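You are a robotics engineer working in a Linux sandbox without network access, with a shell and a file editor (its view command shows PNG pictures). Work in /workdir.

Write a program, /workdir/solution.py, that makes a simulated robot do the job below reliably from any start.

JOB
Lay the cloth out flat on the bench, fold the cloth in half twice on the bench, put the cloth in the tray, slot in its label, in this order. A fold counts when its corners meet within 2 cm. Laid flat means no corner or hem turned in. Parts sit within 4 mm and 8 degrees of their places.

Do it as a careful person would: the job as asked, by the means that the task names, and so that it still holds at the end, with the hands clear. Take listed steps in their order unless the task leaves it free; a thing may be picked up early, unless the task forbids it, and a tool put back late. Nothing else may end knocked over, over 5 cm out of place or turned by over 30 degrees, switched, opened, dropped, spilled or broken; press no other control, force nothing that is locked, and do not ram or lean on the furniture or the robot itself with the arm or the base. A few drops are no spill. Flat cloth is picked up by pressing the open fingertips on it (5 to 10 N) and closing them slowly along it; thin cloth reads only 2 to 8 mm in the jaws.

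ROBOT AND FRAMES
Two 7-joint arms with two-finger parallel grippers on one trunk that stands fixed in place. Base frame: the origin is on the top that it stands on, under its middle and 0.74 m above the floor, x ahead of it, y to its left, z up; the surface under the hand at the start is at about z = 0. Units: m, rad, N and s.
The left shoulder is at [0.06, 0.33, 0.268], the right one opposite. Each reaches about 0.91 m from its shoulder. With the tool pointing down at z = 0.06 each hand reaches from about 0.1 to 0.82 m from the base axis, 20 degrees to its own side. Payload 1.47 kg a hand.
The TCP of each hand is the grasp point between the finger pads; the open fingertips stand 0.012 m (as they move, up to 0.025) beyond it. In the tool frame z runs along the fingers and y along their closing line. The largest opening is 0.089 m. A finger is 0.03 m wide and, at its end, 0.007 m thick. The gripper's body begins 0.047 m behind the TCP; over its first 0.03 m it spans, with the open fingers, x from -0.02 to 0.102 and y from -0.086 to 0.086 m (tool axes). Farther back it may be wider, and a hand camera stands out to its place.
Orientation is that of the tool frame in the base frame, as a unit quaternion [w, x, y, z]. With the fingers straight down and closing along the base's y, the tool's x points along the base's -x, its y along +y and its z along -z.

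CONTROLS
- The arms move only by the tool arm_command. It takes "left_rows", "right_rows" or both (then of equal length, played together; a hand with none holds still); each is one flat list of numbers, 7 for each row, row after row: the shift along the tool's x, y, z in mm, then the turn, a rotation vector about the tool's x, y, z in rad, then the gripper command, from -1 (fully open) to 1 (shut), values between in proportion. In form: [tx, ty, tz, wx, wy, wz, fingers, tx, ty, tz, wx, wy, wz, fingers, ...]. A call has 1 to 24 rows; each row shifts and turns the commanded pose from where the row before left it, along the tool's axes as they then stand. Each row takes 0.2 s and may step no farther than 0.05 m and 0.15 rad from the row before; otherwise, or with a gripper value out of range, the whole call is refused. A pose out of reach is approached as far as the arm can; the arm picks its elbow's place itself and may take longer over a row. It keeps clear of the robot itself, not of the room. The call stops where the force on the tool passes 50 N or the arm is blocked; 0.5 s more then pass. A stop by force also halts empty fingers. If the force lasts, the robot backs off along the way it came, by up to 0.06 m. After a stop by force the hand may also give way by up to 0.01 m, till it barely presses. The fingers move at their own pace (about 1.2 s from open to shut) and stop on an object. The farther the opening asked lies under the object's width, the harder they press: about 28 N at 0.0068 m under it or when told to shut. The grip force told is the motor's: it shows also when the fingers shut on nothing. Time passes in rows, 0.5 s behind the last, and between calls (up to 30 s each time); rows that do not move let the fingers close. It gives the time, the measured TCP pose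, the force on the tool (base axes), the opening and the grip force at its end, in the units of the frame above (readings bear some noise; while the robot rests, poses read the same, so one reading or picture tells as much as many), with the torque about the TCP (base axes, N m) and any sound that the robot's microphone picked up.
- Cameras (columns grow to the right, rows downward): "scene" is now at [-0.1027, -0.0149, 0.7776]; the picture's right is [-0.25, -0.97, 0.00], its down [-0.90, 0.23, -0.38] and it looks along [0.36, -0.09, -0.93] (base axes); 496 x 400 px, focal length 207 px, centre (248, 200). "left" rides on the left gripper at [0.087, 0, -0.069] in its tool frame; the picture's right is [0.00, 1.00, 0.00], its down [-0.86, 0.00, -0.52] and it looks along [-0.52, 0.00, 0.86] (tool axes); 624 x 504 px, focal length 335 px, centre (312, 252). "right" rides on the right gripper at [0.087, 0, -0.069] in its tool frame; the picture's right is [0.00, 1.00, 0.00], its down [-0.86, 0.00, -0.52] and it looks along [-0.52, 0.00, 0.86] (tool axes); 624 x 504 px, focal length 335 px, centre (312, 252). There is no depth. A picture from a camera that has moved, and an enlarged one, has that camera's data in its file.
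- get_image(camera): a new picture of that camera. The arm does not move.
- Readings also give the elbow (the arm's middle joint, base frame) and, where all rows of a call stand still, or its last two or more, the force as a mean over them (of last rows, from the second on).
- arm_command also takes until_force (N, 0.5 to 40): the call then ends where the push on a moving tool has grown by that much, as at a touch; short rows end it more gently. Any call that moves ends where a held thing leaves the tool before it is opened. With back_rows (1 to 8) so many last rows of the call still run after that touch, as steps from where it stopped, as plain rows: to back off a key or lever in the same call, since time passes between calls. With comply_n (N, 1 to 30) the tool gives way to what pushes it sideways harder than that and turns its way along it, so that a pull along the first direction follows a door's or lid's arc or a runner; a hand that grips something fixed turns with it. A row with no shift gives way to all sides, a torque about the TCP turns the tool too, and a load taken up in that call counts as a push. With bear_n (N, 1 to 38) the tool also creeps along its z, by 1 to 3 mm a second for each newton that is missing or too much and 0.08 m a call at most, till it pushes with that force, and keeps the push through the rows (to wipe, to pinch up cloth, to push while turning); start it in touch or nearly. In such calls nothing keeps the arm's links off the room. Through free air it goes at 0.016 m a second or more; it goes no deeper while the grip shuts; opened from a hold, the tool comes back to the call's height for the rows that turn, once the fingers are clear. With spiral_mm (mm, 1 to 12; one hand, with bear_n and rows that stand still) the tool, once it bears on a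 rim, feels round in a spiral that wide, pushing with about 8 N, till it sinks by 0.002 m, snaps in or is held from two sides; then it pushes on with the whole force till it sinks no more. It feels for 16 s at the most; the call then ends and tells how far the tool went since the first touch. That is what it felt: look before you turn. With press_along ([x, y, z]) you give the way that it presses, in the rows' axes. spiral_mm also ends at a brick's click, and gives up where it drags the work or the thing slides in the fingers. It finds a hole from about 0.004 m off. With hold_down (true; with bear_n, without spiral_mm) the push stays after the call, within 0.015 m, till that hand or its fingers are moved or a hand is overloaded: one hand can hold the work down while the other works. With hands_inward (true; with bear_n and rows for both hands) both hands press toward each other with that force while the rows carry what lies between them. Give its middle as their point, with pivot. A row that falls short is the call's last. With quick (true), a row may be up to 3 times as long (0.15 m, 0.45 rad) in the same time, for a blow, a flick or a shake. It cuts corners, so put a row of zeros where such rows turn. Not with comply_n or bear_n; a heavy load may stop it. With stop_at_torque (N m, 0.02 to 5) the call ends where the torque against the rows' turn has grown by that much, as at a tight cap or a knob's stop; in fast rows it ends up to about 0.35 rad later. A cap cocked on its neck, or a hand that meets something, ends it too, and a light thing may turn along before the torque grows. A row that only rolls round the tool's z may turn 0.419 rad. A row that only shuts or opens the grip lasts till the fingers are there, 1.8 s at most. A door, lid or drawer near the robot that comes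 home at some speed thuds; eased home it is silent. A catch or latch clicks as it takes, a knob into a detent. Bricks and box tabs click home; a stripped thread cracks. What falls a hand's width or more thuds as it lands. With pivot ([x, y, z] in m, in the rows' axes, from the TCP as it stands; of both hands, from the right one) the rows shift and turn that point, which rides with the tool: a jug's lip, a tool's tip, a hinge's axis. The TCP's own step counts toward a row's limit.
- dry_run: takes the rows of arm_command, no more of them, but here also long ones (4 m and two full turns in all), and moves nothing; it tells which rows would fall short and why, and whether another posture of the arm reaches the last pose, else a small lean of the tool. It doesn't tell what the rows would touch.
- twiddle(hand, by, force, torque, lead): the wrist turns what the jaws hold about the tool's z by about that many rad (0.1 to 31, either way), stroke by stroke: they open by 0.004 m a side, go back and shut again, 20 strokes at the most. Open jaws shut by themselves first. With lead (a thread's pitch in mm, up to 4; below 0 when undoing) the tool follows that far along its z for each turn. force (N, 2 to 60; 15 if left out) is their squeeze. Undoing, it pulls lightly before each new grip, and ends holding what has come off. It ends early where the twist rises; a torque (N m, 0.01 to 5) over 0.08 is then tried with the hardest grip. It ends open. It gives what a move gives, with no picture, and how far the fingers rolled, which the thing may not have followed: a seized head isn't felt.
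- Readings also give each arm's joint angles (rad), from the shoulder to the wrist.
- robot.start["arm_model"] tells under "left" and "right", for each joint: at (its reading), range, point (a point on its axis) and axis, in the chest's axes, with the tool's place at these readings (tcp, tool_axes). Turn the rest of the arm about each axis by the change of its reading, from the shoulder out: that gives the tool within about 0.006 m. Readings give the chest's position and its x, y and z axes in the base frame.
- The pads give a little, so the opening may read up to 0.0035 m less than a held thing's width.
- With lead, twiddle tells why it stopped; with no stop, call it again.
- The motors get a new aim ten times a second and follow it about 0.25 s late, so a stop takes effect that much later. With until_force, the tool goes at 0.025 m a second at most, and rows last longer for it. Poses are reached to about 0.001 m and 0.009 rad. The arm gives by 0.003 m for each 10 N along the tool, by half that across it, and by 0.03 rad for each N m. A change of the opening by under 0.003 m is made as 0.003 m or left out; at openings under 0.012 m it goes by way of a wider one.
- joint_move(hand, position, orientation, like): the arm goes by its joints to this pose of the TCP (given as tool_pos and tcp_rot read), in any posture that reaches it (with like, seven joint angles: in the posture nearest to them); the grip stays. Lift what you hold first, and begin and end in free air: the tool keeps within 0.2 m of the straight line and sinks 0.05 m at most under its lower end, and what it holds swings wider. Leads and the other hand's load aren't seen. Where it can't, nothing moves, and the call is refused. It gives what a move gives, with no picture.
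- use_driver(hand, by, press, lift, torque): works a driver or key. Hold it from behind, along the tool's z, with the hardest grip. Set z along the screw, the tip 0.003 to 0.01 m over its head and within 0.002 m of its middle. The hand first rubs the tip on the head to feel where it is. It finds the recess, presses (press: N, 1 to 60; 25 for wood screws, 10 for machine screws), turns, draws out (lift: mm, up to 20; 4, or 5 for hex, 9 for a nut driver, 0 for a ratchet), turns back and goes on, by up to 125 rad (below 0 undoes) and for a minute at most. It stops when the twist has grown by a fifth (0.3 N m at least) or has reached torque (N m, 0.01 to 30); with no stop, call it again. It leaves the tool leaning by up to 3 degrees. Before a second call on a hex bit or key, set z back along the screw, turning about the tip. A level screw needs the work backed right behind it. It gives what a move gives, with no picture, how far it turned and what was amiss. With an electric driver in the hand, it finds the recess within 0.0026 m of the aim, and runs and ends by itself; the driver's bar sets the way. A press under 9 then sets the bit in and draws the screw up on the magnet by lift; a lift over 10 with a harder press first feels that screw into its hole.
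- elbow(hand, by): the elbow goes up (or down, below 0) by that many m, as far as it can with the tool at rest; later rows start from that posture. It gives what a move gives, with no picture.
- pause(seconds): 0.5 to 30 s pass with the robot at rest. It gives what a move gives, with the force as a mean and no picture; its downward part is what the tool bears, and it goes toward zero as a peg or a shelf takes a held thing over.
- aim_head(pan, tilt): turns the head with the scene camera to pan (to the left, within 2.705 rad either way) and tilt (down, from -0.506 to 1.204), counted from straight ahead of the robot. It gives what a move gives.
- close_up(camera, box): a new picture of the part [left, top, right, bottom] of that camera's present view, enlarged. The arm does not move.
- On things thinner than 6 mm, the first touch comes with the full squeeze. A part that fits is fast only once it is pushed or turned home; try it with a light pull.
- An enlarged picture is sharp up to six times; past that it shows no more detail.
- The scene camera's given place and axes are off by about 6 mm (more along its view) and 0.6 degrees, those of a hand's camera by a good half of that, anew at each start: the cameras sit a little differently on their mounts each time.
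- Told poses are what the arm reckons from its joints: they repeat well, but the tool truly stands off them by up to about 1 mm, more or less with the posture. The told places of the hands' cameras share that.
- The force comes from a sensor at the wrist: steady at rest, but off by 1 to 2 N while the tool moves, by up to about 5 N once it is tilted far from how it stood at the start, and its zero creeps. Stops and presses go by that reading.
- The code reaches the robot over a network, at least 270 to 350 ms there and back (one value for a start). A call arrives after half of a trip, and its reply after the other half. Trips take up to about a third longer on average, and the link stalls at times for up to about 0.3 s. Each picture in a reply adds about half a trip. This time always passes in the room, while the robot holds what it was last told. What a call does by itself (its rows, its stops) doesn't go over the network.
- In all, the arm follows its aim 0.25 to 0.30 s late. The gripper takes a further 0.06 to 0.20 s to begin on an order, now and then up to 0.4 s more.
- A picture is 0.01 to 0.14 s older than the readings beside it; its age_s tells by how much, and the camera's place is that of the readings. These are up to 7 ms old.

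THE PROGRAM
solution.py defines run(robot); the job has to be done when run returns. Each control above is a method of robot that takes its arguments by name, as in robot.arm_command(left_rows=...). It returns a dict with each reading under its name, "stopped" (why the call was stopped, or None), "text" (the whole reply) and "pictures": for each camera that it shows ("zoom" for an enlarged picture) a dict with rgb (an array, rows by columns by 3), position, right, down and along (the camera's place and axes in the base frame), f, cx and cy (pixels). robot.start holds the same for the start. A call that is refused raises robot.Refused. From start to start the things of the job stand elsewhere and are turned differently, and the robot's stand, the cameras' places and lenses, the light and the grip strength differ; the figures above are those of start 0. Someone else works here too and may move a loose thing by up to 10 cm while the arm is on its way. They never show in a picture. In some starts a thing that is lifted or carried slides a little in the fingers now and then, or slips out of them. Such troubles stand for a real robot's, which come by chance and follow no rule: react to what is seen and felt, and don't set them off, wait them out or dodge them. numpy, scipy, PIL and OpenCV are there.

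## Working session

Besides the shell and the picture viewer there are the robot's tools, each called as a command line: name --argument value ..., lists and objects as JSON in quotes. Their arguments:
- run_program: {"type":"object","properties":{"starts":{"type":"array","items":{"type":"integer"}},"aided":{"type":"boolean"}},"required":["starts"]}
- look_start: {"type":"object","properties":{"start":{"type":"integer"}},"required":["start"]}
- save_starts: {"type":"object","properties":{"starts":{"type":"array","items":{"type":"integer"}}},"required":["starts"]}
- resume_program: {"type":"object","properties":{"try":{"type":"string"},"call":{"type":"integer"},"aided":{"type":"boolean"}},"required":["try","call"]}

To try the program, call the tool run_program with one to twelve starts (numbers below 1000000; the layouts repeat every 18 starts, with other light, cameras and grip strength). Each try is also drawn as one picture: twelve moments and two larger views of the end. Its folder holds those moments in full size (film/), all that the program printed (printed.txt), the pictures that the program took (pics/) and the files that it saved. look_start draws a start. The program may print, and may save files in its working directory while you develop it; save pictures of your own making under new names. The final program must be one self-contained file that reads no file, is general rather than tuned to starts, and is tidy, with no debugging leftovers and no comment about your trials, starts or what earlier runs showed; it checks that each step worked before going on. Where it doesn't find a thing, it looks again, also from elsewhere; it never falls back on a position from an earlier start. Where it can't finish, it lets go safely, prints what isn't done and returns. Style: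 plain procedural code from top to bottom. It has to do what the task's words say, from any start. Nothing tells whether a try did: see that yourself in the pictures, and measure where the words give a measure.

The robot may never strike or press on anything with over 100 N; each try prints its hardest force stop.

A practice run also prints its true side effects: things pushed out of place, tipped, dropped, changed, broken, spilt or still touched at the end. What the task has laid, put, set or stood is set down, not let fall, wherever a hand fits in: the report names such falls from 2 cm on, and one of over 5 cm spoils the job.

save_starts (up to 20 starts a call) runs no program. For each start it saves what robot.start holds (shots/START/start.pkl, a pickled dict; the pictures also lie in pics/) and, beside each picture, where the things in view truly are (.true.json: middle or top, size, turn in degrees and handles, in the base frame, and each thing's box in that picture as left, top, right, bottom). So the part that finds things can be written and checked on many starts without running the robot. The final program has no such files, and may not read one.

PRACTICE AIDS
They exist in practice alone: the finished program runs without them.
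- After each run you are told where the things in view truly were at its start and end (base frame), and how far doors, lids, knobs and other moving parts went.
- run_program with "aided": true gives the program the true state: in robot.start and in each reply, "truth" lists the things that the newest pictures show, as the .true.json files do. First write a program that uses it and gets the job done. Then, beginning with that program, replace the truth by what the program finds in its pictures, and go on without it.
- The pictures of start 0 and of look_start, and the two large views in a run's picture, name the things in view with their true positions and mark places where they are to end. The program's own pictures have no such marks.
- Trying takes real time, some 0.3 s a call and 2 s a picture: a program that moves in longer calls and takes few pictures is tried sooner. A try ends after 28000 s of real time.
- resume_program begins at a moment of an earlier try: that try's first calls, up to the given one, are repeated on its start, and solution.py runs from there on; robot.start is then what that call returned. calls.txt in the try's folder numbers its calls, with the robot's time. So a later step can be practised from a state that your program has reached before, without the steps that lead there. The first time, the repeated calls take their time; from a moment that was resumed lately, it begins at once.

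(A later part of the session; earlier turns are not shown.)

run_program --starts '[150,151,152,153,154,155,156,157,158,159,160,161]' --aided true

```text
start 150: the program ran to its end; ended at 214 s after 87 calls; force stops 0; side effects: none; picture: runs/211_start150/film.png
truly, at the start (base frame, m): cloth middle [0.229, -0.733, 0.006], its own corners [[0.345, -0.859, 0.003], [0.385, -0.655, 0.005], [0.096, -0.626, 0.001], [0.083, -0.764, 0.001]], 60% lying open; bench top [0.225, -0.22, 0.0], turned 90.0 degrees; tray top [0.38, 0.01, 0.014], turned 90.0 degrees; label card middle [0.55, -0.03, 0.035], turned 90.0 degrees; tray middle [0.38, 0.01, 0.037], turned 90.0 degrees; fabric project board middle [0.42, 0.01, 0.012], turned 90.0 degrees
truly, at the end (base frame, m): cloth middle [0.372, 0.013, 0.018], its own corners [[0.291, -0.046, 0.015], [0.3, -0.047, 0.018], [0.289, -0.052, 0.017], [0.296, -0.045, 0.016]], 27% lying open; bench top [0.225, -0.22, 0.0], turned 90.0 degrees; tray top [0.38, 0.01, 0.014], turned 90.0 degrees; label card middle [0.55, -0.03, 0.035], turned 90.0 degrees; tray middle [0.38, 0.01, 0.037], turned 90.0 degrees; fabric project board middle [0.42, 0.01, 0.012], turned 90.0 degrees
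{'OVER': 12, 'BX': 0.02, 'F1A': 2.5, 'F1U': 0.003, 'F1V': 0.0, 'PROPPED': 0.0072, 'CTRIES': 6}
unturned   top-bottom (ahead, left): right [4, -7] left [-10, -1] len [291, 286] top 14
strip      top-bottom (ahead, left): right [5, -7] left [-10, -2] len [290, 285] top 15
ridge [4, 3] 0 56
packet   al [6, -1, -7, 2] lat [5, -3, -1, -1] | outer -6 inner -9 gap 5 rot 4 m 8 MAX 14 top 22
scoop 4.1
in tray  al [2, 0, -4, 2] lat [3, -6, 5, -2] | outer -1 inner -7 gap 2 rot 1 m 16 MAX 12 top 38
in tray? [[57, -86], [71, 69], [-81, 84], [-86, -61]] [156, 154, 145, 145] 0.0197

start 151: the program ran to its end; ended at 256 s after 114 calls; force stops 0; side effects: none; picture: runs/211_start151/film.png
truly, at the start (base frame, m): cloth middle [0.292, -0.7, 0.006], its own corners [[0.433, -0.796, 0.003], [0.425, -0.588, 0.005], [0.137, -0.628, 0.001], [0.156, -0.765, 0.001]], 59% lying open; bench top [0.225, -0.22, 0.0], turned 90.0 degrees; tray top [0.38, 0.01, 0.014], turned 90.0 degrees; label card middle [0.55, -0.03, 0.035], turned 90.0 degrees; tray middle [0.38, 0.01, 0.037], turned 90.0 degrees; fabric project board middle [0.42, 0.01, 0.012], turned 90.0 degrees
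truly, at the end (base frame, m): cloth middle [0.378, 0.011, 0.018], its own corners [[0.294, -0.046, 0.015], [0.318, -0.039, 0.018], [0.299, -0.062, 0.018], [0.307, -0.062, 0.015]], 26% lying open; bench top [0.225, -0.22, 0.0], turned 90.0 degrees; tray top [0.38, 0.01, 0.014], turned 90.0 degrees; label card middle [0.55, -0.03, 0.035], turned 90.0 degrees; tray middle [0.38, 0.01, 0.037], turned 90.0 degrees; fabric project board middle [0.42, 0.01, 0.012], turned 90.0 degrees
{'OVER': 18, 'BX': 0.0, 'F1A': 2.5, 'F1U': 0.003, 'F1V': 0.003, 'PROPPED': 0.0072, 'CTRIES': 6}
unturned   top-bottom (ahead, left): right [3, 0] left [-12, 0] len [291, 292] top 15
strip      top-bottom (ahead, left): right [5, 2] left [-13, 1] len [287, 288] top 15
ridge [4, 9] 0 56
ridge [6, 8] 0 60
ridge [4, 4] 0 58
packet   al [6, 2, -3, -5] lat [4, -8, 9, -4] | outer -4 inner 2 gap 7 rot -0 m 25 MAX 17 top 27
scoop 3.6
in tray  al [6, 13, -10, -10] lat [11, -13, 5, -3] | outer 7 inner -0 gap 20 rot 8 m 32 MAX 30 top 43
in tray? [[62, -77], [73, 69], [-78, 75], [-79, -70]] [147, 151, 145, 141] 0.0193

start 152: the program ran to its end; ended at 201 s after 87 calls; force stops 0; side effects: none; picture: runs/211_start152/film.png
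truly, at the start (base frame, m): cloth middle [0.24, -0.714, 0.006], its own corners [[0.379, -0.815, 0.003], [0.378, -0.607, 0.005], [0.088, -0.636, 0.001], [0.103, -0.774, 0.001]], 59% lying open; bench top [0.225, -0.22, 0.0], turned 90.0 degrees; tray top [0.38, 0.01, 0.014], turned 90.0 degrees; label card middle [0.55, -0.03, 0.035], turned 90.0 degrees; tray middle [0.38, 0.01, 0.037], turned 90.0 degrees; fabric project board middle [0.42, 0.01, 0.012], turned 90.0 degrees
truly, at the end (base frame, m): cloth middle [0.393, 0.01, 0.018], its own corners [[0.328, -0.063, 0.015], [0.329, -0.058, 0.018], [0.329, -0.075, 0.017], [0.332, -0.067, 0.015]], 27% lying open; bench top [0.225, -0.22, 0.0], turned 90.0 degrees; tray top [0.38, 0.01, 0.014], turned 90.0 degrees; label card middle [0.55, -0.03, 0.035], turned 90.0 degrees; tray middle [0.38, 0.01, 0.037], turned 90.0 degrees; fabric project board middle [0.42, 0.01, 0.012], turned 90.0 degrees
{'OVER': 12, 'BX': 0.02, 'F1A': 2.5, 'F1U': 0.003, 'F1V': 0.0, 'PROPPED': 0.0072, 'CTRIES': 6}
unturned   top-bottom (ahead, left): right [4, -7] left [-9, -1] len [293, 288] top 14
strip      top-bottom (ahead, left): right [5, -7] left [-10, -2] len [291, 286] top 14
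ridge [4, 3] 0 56
packet   al [3, 0, -5, 2] lat [-1, -2, 5, -2] | outer -4 inner -7 gap 3 rot -3 m 9 MAX 10 top 22
scoop 2.1
in tray  al [3, 8, -9, -1] lat [2, 1, 0, -3] | outer 5 inner -8 gap 10 rot -1 m 4 MAX 17 top 37
in tray? [[97, -66], [76, 84], [-75, 65], [-47, -82]] [151, 152, 150, 144] 0.0206

start 153: the program ran to its end; ended at 192 s after 85 calls; force stops 0; side effects: none; picture: runs/211_start153/film.png
truly, at the start (base frame, m): cloth middle [0.208, -0.737, 0.006], its own corners [[0.337, -0.85, 0.003], [0.354, -0.642, 0.005], [0.063, -0.646, 0.001], [0.066, -0.785, 0.001]], 60% lying open; bench top [0.225, -0.22, 0.0], turned 90.0 degrees; tray top [0.38, 0.01, 0.014], turned 90.0 degrees; label card middle [0.55, -0.03, 0.035], turned 90.0 degrees; tray middle [0.38, 0.01, 0.037], turned 90.0 degrees; fabric project board middle [0.42, 0.01, 0.012], turned 90.0 degrees
truly, at the end (base frame, m): cloth middle [0.379, 0.003, 0.017], its own corners [[0.307, -0.067, 0.015], [0.299, -0.036, 0.017], [0.311, -0.081, 0.015], [0.313, -0.076, 0.015]], 28% lying open; bench top [0.225, -0.22, 0.0], turned 90.0 degrees; tray top [0.38, 0.01, 0.014], turned 90.0 degrees; label card middle [0.55, -0.03, 0.035], turned 90.0 degrees; tray middle [0.38, 0.01, 0.037], turned 90.0 degrees; fabric project board middle [0.42, 0.01, 0.012], turned 90.0 degrees
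{'OVER': 18, 'BX': 0.02, 'F1A': 2.5, 'F1U': 0.003, 'F1V': 0.003, 'PROPPED': 0.0072, 'CTRIES': 6}
unturned   top-bottom (ahead, left): right [4, 0] left [-9, -1] len [293, 294] top 14
strip      top-bottom (ahead, left): right [4, 1] left [-9, -2] len [290, 293] top 14
ridge [3, 3] 0 56
packet   al [5, 1, -6, 0] lat [1, -4, 4, 0] | outer -4 inner -6 gap 6 rot 1 m 9 MAX 11 top 21
scoop 2.3
in tray  al [-2, 29, -16, -11] lat [1, 8, -3, -5] | outer 31 inner -5 gap 27 rot -5 m -6 MAX 47 top 37
in tray? [[76, -82], [73, 68], [-82, 56], [-66, -88]] [149, 155, 146, 142] 0.0213

start 154: the program ran to its end; ended at 255 s after 114 calls; force stops 0; side effects: none; picture: runs/211_start154/film.png
truly, at the start (base frame, m): cloth middle [0.184, -0.716, 0.006], its own corners [[0.318, -0.822, 0.003], [0.325, -0.614, 0.005], [0.035, -0.633, 0.001], [0.044, -0.772, 0.001]], 60% lying open; bench top [0.225, -0.22, 0.0], turned 90.0 degrees; tray top [0.38, 0.01, 0.014], turned 90.0 degrees; label card middle [0.55, -0.03, 0.035], turned 90.0 degrees; tray middle [0.38, 0.01, 0.037], turned 90.0 degrees; fabric project board middle [0.42, 0.01, 0.012], turned 90.0 degrees
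truly, at the end (base frame, m): cloth middle [0.382, 0.022, 0.018], its own corners [[0.312, -0.05, 0.015], [0.32, -0.045, 0.018], [0.308, -0.053, 0.016], [0.314, -0.051, 0.015]], 27% lying open; bench top [0.225, -0.22, 0.0], turned 90.0 degrees; tray top [0.38, 0.01, 0.014], turned 90.0 degrees; label card middle [0.55, -0.03, 0.035], turned 90.0 degrees; tray middle [0.38, 0.01, 0.037], turned 90.0 degrees; fabric project board middle [0.42, 0.01, 0.012], turned 90.0 degrees
{'OVER': 18, 'BX': 0.0, 'F1A': 2.5, 'F1U': 0.003, 'F1V': 0.003, 'PROPPED': 0.0072, 'CTRIES': 6}
unturned   top-bottom (ahead, left): right [5, -6] left [-13, -2] len [294, 290] top 15
strip      top-bottom (ahead, left): right [6, -5] left [-12, -2] len [291, 287] top 15
ridge [3, 8] 0 56
ridge [4, 3] 0 60
packet   al [4, 0, -5, 1] lat [-1, -3, 7, -3] | outer -5 inner -6 gap 4 rot -4 m 12 MAX 12 top 23
scoop 0.3
scoop 3.7
in tray  al [0, 5, -3, -1] lat [2, -7, 6, 0] | outer 5 inner -2 gap 4 rot 1 m 14 MAX 15 top 37
in tray? [[80, -62], [72, 88], [-81, 81], [-67, -62]] [150, 154, 144, 147] 0.0206

start 155: the program ran to its end; ended at 255 s after 116 calls; force stops 0; side effects: none; picture: runs/211_start155/film.png
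truly, at the start (base frame, m): cloth middle [0.179, -0.651, 0.006], its own corners [[0.299, -0.772, 0.003], [0.332, -0.567, 0.005], [0.042, -0.549, 0.001], [0.033, -0.686, 0.001]], 60% lying open; bench top [0.225, -0.22, 0.0], turned 90.0 degrees; tray top [0.38, 0.01, 0.014], turned 90.0 degrees; label card middle [0.55, -0.03, 0.035], turned 90.0 degrees; tray middle [0.38, 0.01, 0.037], turned 90.0 degrees; fabric project board middle [0.42, 0.01, 0.012], turned 90.0 degrees
truly, at the end (base frame, m): cloth middle [0.379, 0.017, 0.018], its own corners [[0.302, -0.049, 0.015], [0.316, -0.053, 0.018], [0.298, -0.05, 0.017], [0.304, -0.049, 0.016]], 27% lying open; bench top [0.225, -0.22, 0.0], turned 90.0 degrees; tray top [0.38, 0.01, 0.014], turned 90.0 degrees; label card middle [0.55, -0.03, 0.035], turned 90.0 degrees; tray middle [0.38, 0.01, 0.037], turned 90.0 degrees; fabric project board middle [0.42, 0.01, 0.012], turned 90.0 degrees
{'OVER': 18, 'BX': 0.02, 'F1A': 2.5, 'F1U': 0.003, 'F1V': 0.003, 'PROPPED': 0.0072, 'CTRIES': 6}
unturned   top-bottom (ahead, left): right [5, 1] left [-15, -1] len [291, 293] top 15
strip      top-bottom (ahead, left): right [4, 1] left [-15, -2] len [289, 291] top 15
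ridge [9, 3] 0 56
ridge [9, 5] 0 60
ridge [3, 5] 0 58
packet   al [4, -1, -5, 2] lat [0, -5, 7, -2] | outer -5 inner -6 gap 3 rot -2 m 15 MAX 13 top 23
scoop 3.2
in tray  al [1, -3, 0, 1] lat [3, -11, 7, 1] | outer -4 inner -1 gap -1 rot 4 m 20 MAX 18 top 38
in tray? [[70, -74], [75, 78], [-81, 83], [-76, -60]] [152, 157, 143, 146] 0.0200

start 156: the program ran to its end; ended at 205 s after 89 calls; force stops 0; side effects: none; picture: runs/211_start156/film.png
truly, at the start (base frame, m): cloth middle [0.183, -0.711, 0.006], its own corners [[0.309, -0.827, 0.003], [0.331, -0.62, 0.005], [0.041, -0.617, 0.001], [0.04, -0.755, 0.001]], 60% lying open; bench top [0.225, -0.22, 0.0], turned 90.0 degrees; tray top [0.38, 0.01, 0.014], turned 90.0 degrees; label card middle [0.55, -0.03, 0.035], turned 90.0 degrees; tray middle [0.38, 0.01, 0.037], turned 90.0 degrees; fabric project board middle [0.42, 0.01, 0.012], turned 90.0 degrees
truly, at the end (base frame, m): cloth middle [0.381, 0.01, 0.018], its own corners [[0.316, -0.056, 0.015], [0.304, -0.048, 0.018], [0.306, -0.075, 0.015], [0.323, -0.065, 0.015]], 28% lying open; bench top [0.225, -0.22, 0.0], turned 90.0 degrees; tray top [0.38, 0.01, 0.014], turned 90.0 degrees; label card middle [0.55, -0.03, 0.035], turned 90.0 degrees; tray middle [0.38, 0.01, 0.037], turned 90.0 degrees; fabric project board middle [0.42, 0.01, 0.012], turned 90.0 degrees
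{'OVER': 6, 'BX': 0.0, 'F1A': 2.5, 'F1U': 0.003, 'F1V': 0.0, 'PROPPED': 0.0072, 'CTRIES': 6}
unturned   top-bottom (ahead, left): right [5, 3] left [-9, -4] len [288, 296] top 14
strip      top-bottom (ahead, left): right [4, 4] left [-11, -4] len [279, 286] top 14
ridge [4, 7] 0 56
packet   al [5, 3, -6, -2] lat [-4, 3, 10, -9] | outer -3 inner -4 gap 8 rot -13 m 13 MAX 19 top 21
scoop 2.0
in tray  al [5, 13, -14, -4] lat [-4, 8, 6, -11] | outer 8 inner -10 gap 18 rot -15 m 5 MAX 27 top 35
in tray? [[71, -81], [73, 76], [-59, 78], [-67, -82]] [156, 132, 160, 138] 0.0215

start 157: the program ran to its end; ended at 202 s after 89 calls; force stops 0; side effects: none; picture: runs/211_start157/film.png
truly, at the start (base frame, m): cloth middle [0.228, -0.731, 0.006], its own corners [[0.337, -0.863, 0.003], [0.387, -0.66, 0.005], [0.101, -0.62, 0.001], [0.08, -0.756, 0.001]], 60% lying open; bench top [0.225, -0.22, 0.0], turned 90.0 degrees; tray top [0.38, 0.01, 0.014], turned 90.0 degrees; label card middle [0.55, -0.03, 0.035], turned 90.0 degrees; fabric project board middle [0.42, 0.01, 0.012], turned 90.0 degrees; tray middle [0.38, 0.01, 0.037], turned 90.0 degrees
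truly, at the end (base frame, m): cloth middle [0.39, 0.016, 0.018], its own corners [[0.323, -0.063, 0.015], [0.331, -0.046, 0.018], [0.324, -0.064, 0.018], [0.324, -0.065, 0.015]], 26% lying open; bench top [0.225, -0.22, 0.0], turned 90.0 degrees; tray top [0.38, 0.01, 0.014], turned 90.0 degrees; label card middle [0.55, -0.03, 0.035], turned 90.0 degrees; tray middle [0.38, 0.01, 0.037], turned 90.0 degrees; fabric project board middle [0.42, 0.01, 0.012], turned 90.0 degrees
{'OVER': 12, 'BX': 0.0, 'F1A': 2.5, 'F1U': 0.003, 'F1V': 0.003, 'PROPPED': 0.0072, 'CTRIES': 6}
unturned   top-bottom (ahead, left): right [3, -1] left [-13, -3] len [293, 295] top 14
strip      top-bottom (ahead, left): right [3, 0] left [-13, -3] len [289, 292] top 14
ridge [4, 3] 0 56
packet   al [2, 3, -4, -2] lat [1, -5, 3, 1] | outer 1 inner -2 gap 5 rot 2 m 9 MAX 10 top 24
scoop 6.5
in tray  al [-4, 14, -5, -6] lat [2, -5, 1, 1] | outer 17 inner 1 gap 10 rot 4 m 8 MAX 20 top 38
in tray? [[90, -60], [73, 86], [-76, 67], [-52, -74]] [147, 150, 143, 143] 0.0197

start 158: the program ran to its end; ended at 212 s after 88 calls; force stops 0; side effects: none; picture: runs/211_start158/film.png
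truly, at the start (base frame, m): cloth middle [0.193, -0.7, 0.006], its own corners [[0.328, -0.806, 0.003], [0.333, -0.597, 0.005], [0.043, -0.617, 0.001], [0.054, -0.755, 0.001]], 59% lying open; bench top [0.225, -0.22, 0.0], turned 90.0 degrees; tray top [0.38, 0.01, 0.014], turned 90.0 degrees; label card middle [0.55, -0.03, 0.035], turned 90.0 degrees; tray middle [0.38, 0.01, 0.037], turned 90.0 degrees; fabric project board middle [0.42, 0.01, 0.012], turned 90.0 degrees
truly, at the end (base frame, m): cloth middle [0.368, 0.013, 0.018], its own corners [[0.286, -0.043, 0.015], [0.297, -0.044, 0.018], [0.279, -0.048, 0.017], [0.292, -0.048, 0.015]], 26% lying open; bench top [0.225, -0.22, 0.0], turned 90.0 degrees; tray top [0.38, 0.01, 0.014], turned 90.0 degrees; label card middle [0.55, -0.03, 0.035], turned 90.0 degrees; tray middle [0.38, 0.01, 0.037], turned 90.0 degrees; fabric project board middle [0.42, 0.01, 0.012], turned 90.0 degrees
{'OVER': 12, 'BX': 0.0, 'F1A': 2.5, 'F1U': 0.003, 'F1V': 0.003, 'PROPPED': 0.0072, 'CTRIES': 6}
unturned   top-bottom (ahead, left): right [6, 3] left [-15, 1] len [291, 293] top 15
strip      top-bottom (ahead, left): right [6, 4] left [-15, 2] len [288, 290] top 15
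ridge [3, 3] 0 56
packet   al [7, 1, -5, -2] lat [7, -8, 5, -4] | outer -6 inner -3 gap 8 rot 3 m 24 MAX 17 top 25
scoop 2.0
in tray  al [3, 2, -2, -2] lat [2, -9, 10, -3] | outer -1 inner 0 gap 4 rot -1 m 24 MAX 18 top 39
in tray? [[46, -88], [68, 64], [-78, 87], [-96, -58]] [154, 148, 146, 145] 0.0206

start 159: the program ran to its end; ended at 210 s after 90 calls; force stops 0; side effects: none; picture: runs/211_start159/film.png
truly, at the start (base frame, m): cloth middle [0.222, -0.624, 0.006], its own corners [[0.36, -0.726, 0.003], [0.36, -0.518, 0.005], [0.071, -0.545, 0.001], [0.084, -0.682, 0.001]], 60% lying open; bench top [0.225, -0.22, 0.0], turned 90.0 degrees; tray top [0.38, 0.01, 0.014], turned 90.0 degrees; label card middle [0.55, -0.03, 0.035], turned 90.0 degrees; fabric project board middle [0.42, 0.01, 0.012], turned 90.0 degrees; tray middle [0.38, 0.01, 0.037], turned 90.0 degrees
truly, at the end (base frame, m): cloth middle [0.38, 0.018, 0.018], its own corners [[0.304, -0.048, 0.015], [0.316, -0.051, 0.018], [0.301, -0.051, 0.016], [0.31, -0.048, 0.016]], 26% lying open; bench top [0.225, -0.22, 0.0], turned 90.0 degrees; tray top [0.38, 0.01, 0.014], turned 90.0 degrees; label card middle [0.55, -0.03, 0.035], turned 90.0 degrees; tray middle [0.38, 0.01, 0.037], turned 90.0 degrees; fabric project board middle [0.42, 0.01, 0.012], turned 90.0 degrees
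{'OVER': 6, 'BX': 0.02, 'F1A': 2.5, 'F1U': 0.003, 'F1V': 0.003, 'PROPPED': 0.0072, 'CTRIES': 6}
unturned   top-bottom (ahead, left): right [6, -4] left [-10, 1] len [294, 289] top 14
strip      top-bottom (ahead, left): right [6, -3] left [-10, 1] len [290, 286] top 14
ridge [4, 3] 0 56
packet   al [4, -3, -4, 3] lat [1, -4, 9, -6] | outer -8 inner -7 gap 1 rot -5 m 19 MAX 16 top 25
scoop 3.6
in tray  al [1, -1, -2, 2] lat [4, -8, 7, -2] | outer -3 inner -3 gap 0 rot 2 m 21 MAX 15 top 37
in tray? [[73, -72], [76, 82], [-84, 80], [-73, -59]] [154, 160, 139, 147] 0.0202

start 160: the program ran to its end; ended at 200 s after 87 calls; force stops 0; side effects: none; picture: runs/211_start160/film.png
truly, at the start (base frame, m): cloth middle [0.205, -0.676, 0.006], its own corners [[0.342, -0.778, 0.003], [0.343, -0.57, 0.005], [0.054, -0.597, 0.001], [0.067, -0.734, 0.001]], 59% lying open; bench top [0.225, -0.22, 0.0], turned 90.0 degrees; tray top [0.38, 0.01, 0.014], turned 90.0 degrees; label card middle [0.55, -0.03, 0.035], turned 90.0 degrees; tray middle [0.38, 0.01, 0.037], turned 90.0 degrees; fabric project board middle [0.42, 0.01, 0.012], turned 90.0 degrees
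truly, at the end (base frame, m): cloth middle [0.379, 0.016, 0.017], its own corners [[0.309, -0.053, 0.015], [0.315, -0.055, 0.018], [0.302, -0.056, 0.016], [0.309, -0.053, 0.016]], 26% lying open; bench top [0.225, -0.22, 0.0], turned 90.0 degrees; tray top [0.38, 0.01, 0.014], turned 90.0 degrees; label card middle [0.55, -0.03, 0.035], turned 90.0 degrees; tray middle [0.38, 0.01, 0.037], turned 90.0 degrees; fabric project board middle [0.42, 0.01, 0.012], turned 90.0 degrees
{'OVER': 12, 'BX': 0.0, 'F1A': 2.5, 'F1U': 0.003, 'F1V': 0.0, 'PROPPED': 0.0072, 'CTRIES': 6}
unturned   top-bottom (ahead, left): right [5, -3] left [-10, -6] len [289, 292] top 15
strip      top-bottom (ahead, left): right [5, -2] left [-11, -6] len [286, 289] top 15
ridge [4, 4] 0 56
packet   al [3, 2, -6, 2] lat [-3, -2, 7, -2] | outer -1 inner -7 gap 4 rot -5 m 8 MAX 13 top 23
scoop 3.9
in tray  al [1, -1, -2, 1] lat [0, -6, 7, 0] | outer -2 inner -3 gap 1 rot -0 m 13 MAX 13 top 37
in tray? [[74, -72], [74, 81], [-81, 80], [-72, -64]] [153, 155, 144, 146] 0.0206

start 161: the program ran to its end; ended at 196 s after 88 calls; force stops 0; side effects: none; picture: runs/211_start161/film.png
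truly, at the start (base frame, m): cloth middle [0.229, -0.706, 0.006], its own corners [[0.383, -0.78, 0.003], [0.343, -0.575, 0.005], [0.065, -0.658, 0.001], [0.105, -0.789, 0.001]], 59% lying open; bench top [0.225, -0.22, 0.0], turned 90.0 degrees; tray top [0.38, 0.01, 0.014], turned 90.0 degrees; label card middle [0.55, -0.03, 0.035], turned 90.0 degrees; tray middle [0.38, 0.01, 0.037], turned 90.0 degrees; fabric project board middle [0.42, 0.01, 0.012], turned 90.0 degrees
truly, at the end (base frame, m): cloth middle [0.377, 0.015, 0.018], its own corners [[0.303, -0.048, 0.015], [0.304, -0.047, 0.018], [0.29, -0.049, 0.015], [0.307, -0.048, 0.016]], 27% lying open; bench top [0.225, -0.22, 0.0], turned 90.0 degrees; tray top [0.38, 0.01, 0.014], turned 90.0 degrees; label card middle [0.55, -0.03, 0.035], turned 90.0 degrees; tray middle [0.38, 0.01, 0.037], turned 90.0 degrees; fabric project board middle [0.42, 0.01, 0.012], turned 90.0 degrees
{'OVER': 6, 'BX': 0.0, 'F1A': 2.5, 'F1U': 0.003, 'F1V': 0.0, 'PROPPED': 0.0072, 'CTRIES': 6}
unturned   top-bottom (ahead, left): right [5, -4] left [-9, 0] len [292, 289] top 14
strip      top-bottom (ahead, left): right [5, -4] left [-9, -1] len [289, 285] top 14
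ridge [3, 4] 0 56
packet   al [4, 0, -6, 1] lat [-2, 0, 9, -7] | outer -4 inner -7 gap 4 rot -9 m 13 MAX 17 top 20
scoop 2.1
in tray  al [0, 1, -1, 0] lat [-2, -3, 11, -6] | outer 1 inner -1 gap 1 rot -8 m 18 MAX 17 top 35
in tray? [[65, -81], [75, 73], [-76, 85], [-83, -59]] [154, 151, 144, 149] 0.0209
```

```bash
cd /workdir/runs; for d in 211_*; do echo "== $d"; grep -hE "^(\{|unturned|strip|packet|in tray  |scoop|ridge|Try|not|PLEAT)" $d/printed.txt | sed "s/, 'F1A': 2.5, 'F1U': 0.003//; s/, 'PROPPED.*//; s/top-bottom (ahead, left)://" | cut -c1-150; done
```

```text
== 211_start150
{'OVER': 12, 'BX': 0.02, 'F1V': 0.0
unturned    right [4, -7] left [-10, -1] len [291, 286] top 14
strip       right [5, -7] left [-10, -2] len [290, 285] top 15
ridge [4, 3] 0 56
packet   al [6, -1, -7, 2] lat [5, -3, -1, -1] | outer -6 inner -9 gap 5 rot 4 m 8 MAX 14 top 22
scoop 4.1
in tray  al [2, 0, -4, 2] lat [3, -6, 5, -2] | outer -1 inner -7 gap 2 rot 1 m 16 MAX 12 top 38
== 211_start151
{'OVER': 18, 'BX': 0.0, 'F1V': 0.003
unturned    right [3, 0] left [-12, 0] len [291, 292] top 15
strip       right [5, 2] left [-13, 1] len [287, 288] top 15
ridge [4, 9] 0 56
ridge [6, 8] 0 60
ridge [4, 4] 0 58
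packet   al [6, 2, -3, -5] lat [4, -8, 9, -4] | outer -4 inner 2 gap 7 rot -0 m 25 MAX 17 top 27
scoop 3.6
in tray  al [6, 13, -10, -10] lat [11, -13, 5, -3] | outer 7 inner -0 gap 20 rot 8 m 32 MAX 30 top 43
== 211_start152
{'OVER': 12, 'BX': 0.02, 'F1V': 0.0
unturned    right [4, -7] left [-9, -1] len [293, 288] top 14
strip       right [5, -7] left [-10, -2] len [291, 286] top 14
ridge [4, 3] 0 56
packet   al [3, 0, -5, 2] lat [-1, -2, 5, -2] | outer -4 inner -7 gap 3 rot -3 m 9 MAX 10 top 22
scoop 2.1
in tray  al [3, 8, -9, -1] lat [2, 1, 0, -3] | outer 5 inner -8 gap 10 rot -1 m 4 MAX 17 top 37
== 211_start153
{'OVER': 18, 'BX': 0.02, 'F1V': 0.003
unturned    right [4, 0] left [-9, -1] len [293, 294] top 14
strip       right [4, 1] left [-9, -2] len [290, 293] top 14
ridge [3, 3] 0 56
packet   al [5, 1, -6, 0] lat [1, -4, 4, 0] | outer -4 inner -6 gap 6 rot 1 m 9 MAX 11 top 21
scoop 2.3
in tray  al [-2, 29, -16, -11] lat [1, 8, -3, -5] | outer 31 inner -5 gap 27 rot -5 m -6 MAX 47 top 37
== 211_start154
{'OVER': 18, 'BX': 0.0, 'F1V': 0.003
unturned    right [5, -6] left [-13, -2] len [294, 290] top 15
strip       right [6, -5] left [-12, -2] len [291, 287] top 15
ridge [3, 8] 0 56
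ridge [4, 3] 0 60
packet   al [4, 0, -5, 1] lat [-1, -3, 7, -3] | outer -5 inner -6 gap 4 rot -4 m 12 MAX 12 top 23
scoop 0.3
scoop 3.7
in tray  al [0, 5, -3, -1] lat [2, -7, 6, 0] | outer 5 inner -2 gap 4 rot 1 m 14 MAX 15 top 37
== 211_start155
{'OVER': 18, 'BX': 0.02, 'F1V': 0.003
unturned    right [5, 1] left [-15, -1] len [291, 293] top 15
strip       right [4, 1] left [-15, -2] len [289, 291] top 15
ridge [9, 3] 0 56
ridge [9, 5] 0 60
ridge [3, 5] 0 58
packet   al [4, -1, -5, 2] lat [0, -5, 7, -2] | outer -5 inner -6 gap 3 rot -2 m 15 MAX 13 top 23
scoop 3.2
in tray  al [1, -3, 0, 1] lat [3, -11, 7, 1] | outer -4 inner -1 gap -1 rot 4 m 20 MAX 18 top 38
== 211_start156
{'OVER': 6, 'BX': 0.0, 'F1V': 0.0
unturned    right [5, 3] left [-9, -4] len [288, 296] top 14
strip       right [4, 4] left [-11, -4] len [279, 286] top 14
ridge [4, 7] 0 56
packet   al [5, 3, -6, -2] lat [-4, 3, 10, -9] | outer -3 inner -4 gap 8 rot -13 m 13 MAX 19 top 21
scoop 2.0
in tray  al [5, 13, -14, -4] lat [-4, 8, 6, -11] | outer 8 inner -10 gap 18 rot -15 m 5 MAX 27 top 35
== 211_start157
{'OVER': 12, 'BX': 0.0, 'F1V': 0.003
unturned    right [3, -1] left [-13, -3] len [293, 295] top 14
strip       right [3, 0] left [-13, -3] len [289, 292] top 14
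ridge [4, 3] 0 56
packet   al [2, 3, -4, -2] lat [1, -5, 3, 1] | outer 1 inner -2 gap 5 rot 2 m 9 MAX 10 top 24
scoop 6.5
in tray  al [-4, 14, -5, -6] lat [2, -5, 1, 1] | outer 17 inner 1 gap 10 rot 4 m 8 MAX 20 top 38
== 211_start158
{'OVER': 12, 'BX': 0.0, 'F1V': 0.003
unturned    right [6, 3] left [-15, 1] len [291, 293] top 15
strip       right [6, 4] left [-15, 2] len [288, 290] top 15
ridge [3, 3] 0 56
packet   al [7, 1, -5, -2] lat [7, -8, 5, -4] | outer -6 inner -3 gap 8 rot 3 m 24 MAX 17 top 25
scoop 2.0
in tray  al [3, 2, -2, -2] lat [2, -9, 10, -3] | outer -1 inner 0 gap 4 rot -1 m 24 MAX 18 top 39
== 211_start159
{'OVER': 6, 'BX': 0.02, 'F1V': 0.003
unturned    right [6, -4] left [-10, 1] len [294, 289] top 14
strip       right [6, -3] left [-10, 1] len [290, 286] top 14
ridge [4, 3] 0 56
packet   al [4, -3, -4, 3] lat [1, -4, 9, -6] | outer -8 inner -7 gap 1 rot -5 m 19 MAX 16 top 25
scoop 3.6
in tray  al [1, -1, -2, 2] lat [4, -8, 7, -2] | outer -3 inner -3 gap 0 rot 2 m 21 MAX 15 top 37
== 211_start160
{'OVER': 12, 'BX': 0.0, 'F1V': 0.0
unturned    right [5, -3] left [-10, -6] len [289, 292] top 15
strip       right [5, -2] left [-11, -6] len [286, 289] top 15
ridge [4, 4] 0 56
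packet   al [3, 2, -6, 2] lat [-3, -2, 7, -2] | outer -1 inner -7 gap 4 rot -5 m 8 MAX 13 top 23
scoop 3.9
in tray  al [1, -1, -2, 1] lat [0, -6, 7, 0] | outer -2 inner -3 gap 1 rot -0 m 13 MAX 13 top 37
== 211_start161
{'OVER': 6, 'BX': 0.0, 'F1V': 0.0
unturned    right [5, -4] left [-9, 0] len [292, 289] top 14
strip       right [5, -4] left [-9, -1] len [289, 285] top 14
ridge [3, 4] 0 56
packet   al [4, 0, -6, 1] lat [-2, 0, 9, -7] | outer -4 inner -7 gap 4 rot -9 m 13 MAX 17 top 20
scoop 2.1
in tray  al [0, 1, -1, 0] lat [-2, -3, 11, -6] | outer 1 inner -1 gap 1 rot -8 m 18 MAX 17 top 35
```

```bash
cd /workdir/runs; python3 - <<'E'
import cv2,glob,numpy as np
ims=[]
for d in ['211_start153','211_start156','211_start151','211_start157','211_start150','211_start159','211_start160','211_start161']:
    L=sorted(glob.glob(d+'/pics/*_left.png'))
    a=cv2.imread(L[-3]); b=cv2.imread(L[-1])
    a=cv2.resize(a[0:420,80:560],(400,350)); b=cv2.resize(b[60:340,150:470],(400,350),interpolation=cv2.INTER_CUBIC)
    cv2.putText(a,d[-3:],(5,20),0,0.7,(255,0,0),2)
    ims.append(np.vstack([a,b]))
cv2.imwrite('/tmp/m.png',np.vstack([np.hstack(ims[:4]),np.hstack(ims[4:])]))
E
for d in 211_* 207_*; do echo $d $(grep -A12 "packet \[" $d/log.txt | grep -E "packet \[|uneven|scoop|in tray  |STALL" | tail -n +2 | sed -E 's/^\[[0-9]+\] //; s/uneven//; s/lat.*MAX/MAX/' | tr '\n' ' '); done
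```

```text
211_start150 packet [157, 148, 135, 161] 0.0205 [1.15] [0.7] [0.65] scoop 4.1 in tray al [2, 0, -4, 2] MAX 12 top 38
211_start151 packet [153, 144, 146, 158] 0.0208 [0.84] [0.83] [0.18] scoop 3.6 in tray al [6, 13, -10, -10] MAX 30 top 43
211_start152 packet [157, 146, 146, 158] 0.0211 [0.88] [0.42] [0.35] scoop 2.1 in tray al [3, 8, -9, -1] MAX 17 top 37
211_start153 packet [155, 147, 146, 155] 0.0212 [0.84] [0.12] scoop 2.3 in tray al [-2, 29, -16, -11] MAX 47 top 37
211_start154 packet [156, 146, 146, 157] 0.0215 [0.96] [1.] [0.63] scoop 0.3 packet [153, 145, 147, 157] 0.0215 [1.47] [0.58] [0.99] scoop 3.7 in tray al [0, 5, -3, -1] MAX 15 top 37
211_start155 packet [156, 145, 145, 159] 0.0212 [0.43] [0.28] scoop 3.2 in tray al [1, -3, 0, 1] MAX 18 top 38
211_start156 packet [154, 138, 145, 158] 0.0209 [1.11] [0.41] [0.1] scoop 2.0 in tray al [5, 13, -14, -4] MAX 27 top 35
211_start157 packet [156, 145, 146, 158] 0.0212 [1.27] [0.73] [0.43] scoop 6.5 in tray al [-4, 14, -5, -6] MAX 20 top 38
211_start158 packet [147, 149, 144, 153] 0.0209 [1.09] [0.2] scoop 2.0 in tray al [3, 2, -2, -2] MAX 18 top 39
211_start159 packet [163, 139, 146, 158] 0.0213 [1.15] [0.48] [0.81] scoop 3.6 in tray al [1, -1, -2, 2] MAX 15 top 37
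211_start160 packet [157, 146, 145, 156] 0.0210 [0.42] [0.37] [0.2] scoop 3.9 in tray al [1, -1, -2, 1] MAX 13 top 37
211_start161 packet [150, 148, 144, 159] 0.0213 [0.57] [0.1] scoop 2.1 in tray al [0, 1, -1, 0] MAX 17 top 35
207_start124 packet [156, 146, 147, 155] 0.0212 [0.17] scoop 2.4 in tray al [4, 0, -3, -1] MAX 19 top 41
207_start125 packet [153, 147, 146, 157] 0.0209 [1.23] [0.69] [0.49] scoop 3.6 in tray al [4, 9, -15, 1] MAX 25 top 37
207_start126 packet [154, 142, 148, 152] 0.0207 [0.75] [0.43] [0.65] scoop 6.7 in tray al [4, 3, -4, -3] MAX 15 top 39
207_start127 packet [149, 148, 149, 145] 0.0205 [0.84] [0.69] [0.66] scoop 8.4 in tray al [6, 4, -9, -1] MAX 16 top 36
207_start128 packet [156, 144, 147, 159] 0.0214 [0.83] [0.57] [0.49] scoop 3.2 in tray al [3, -1, -1, 0] MAX 16 top 38
207_start130 packet [145, 149, 144, 157] 0.0210 [1.18] [0.81] [0.39] scoop 2.9 in tray al [2, 13, -13, -2] MAX 26 top 36
207_start131 packet [142, 143, 150, 157] 0.0206 [0.85] [0.35] [0.06] scoop 7.7 in tray al [2, 9, -8, -4] MAX 19 top 36
207_start132 packet [160, 136, 145, 159] 0.0212 [1.21] [0.92] [0.32] scoop 4.3 in tray al [3, 11, -11, -2] MAX 22 top 36
207_start133 packet [155, 139, 149, 157] 0.0212 [0.68] [0.76] [0.29] scoop 6.8 in tray al [-2, 11, -6, -3] MAX 21 top 38
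207_start134 packet [153, 150, 148, 155] 0.0214 [1.29] [0.27] scoop 2.0 in tray al [3, 0, -4, 1] MAX 13 top 39
207_start135 packet [155, 143, 147, 156] 0.0209 [1.3] [1.01] [0.63] scoop 0.0 packet [154, 142, 150, 157] 0.0209 [1.16] [0.49] [0.27] scoop 3.5 in tray al [-5, 13, -4, -3] MAX 19 top 38
207_start136 packet [152, 149, 148, 158] 0.0210 [1.1] [0.66] [0.43] scoop 3.5 in tray al [-3, 10, -6, -2] MAX 18 top 37
```

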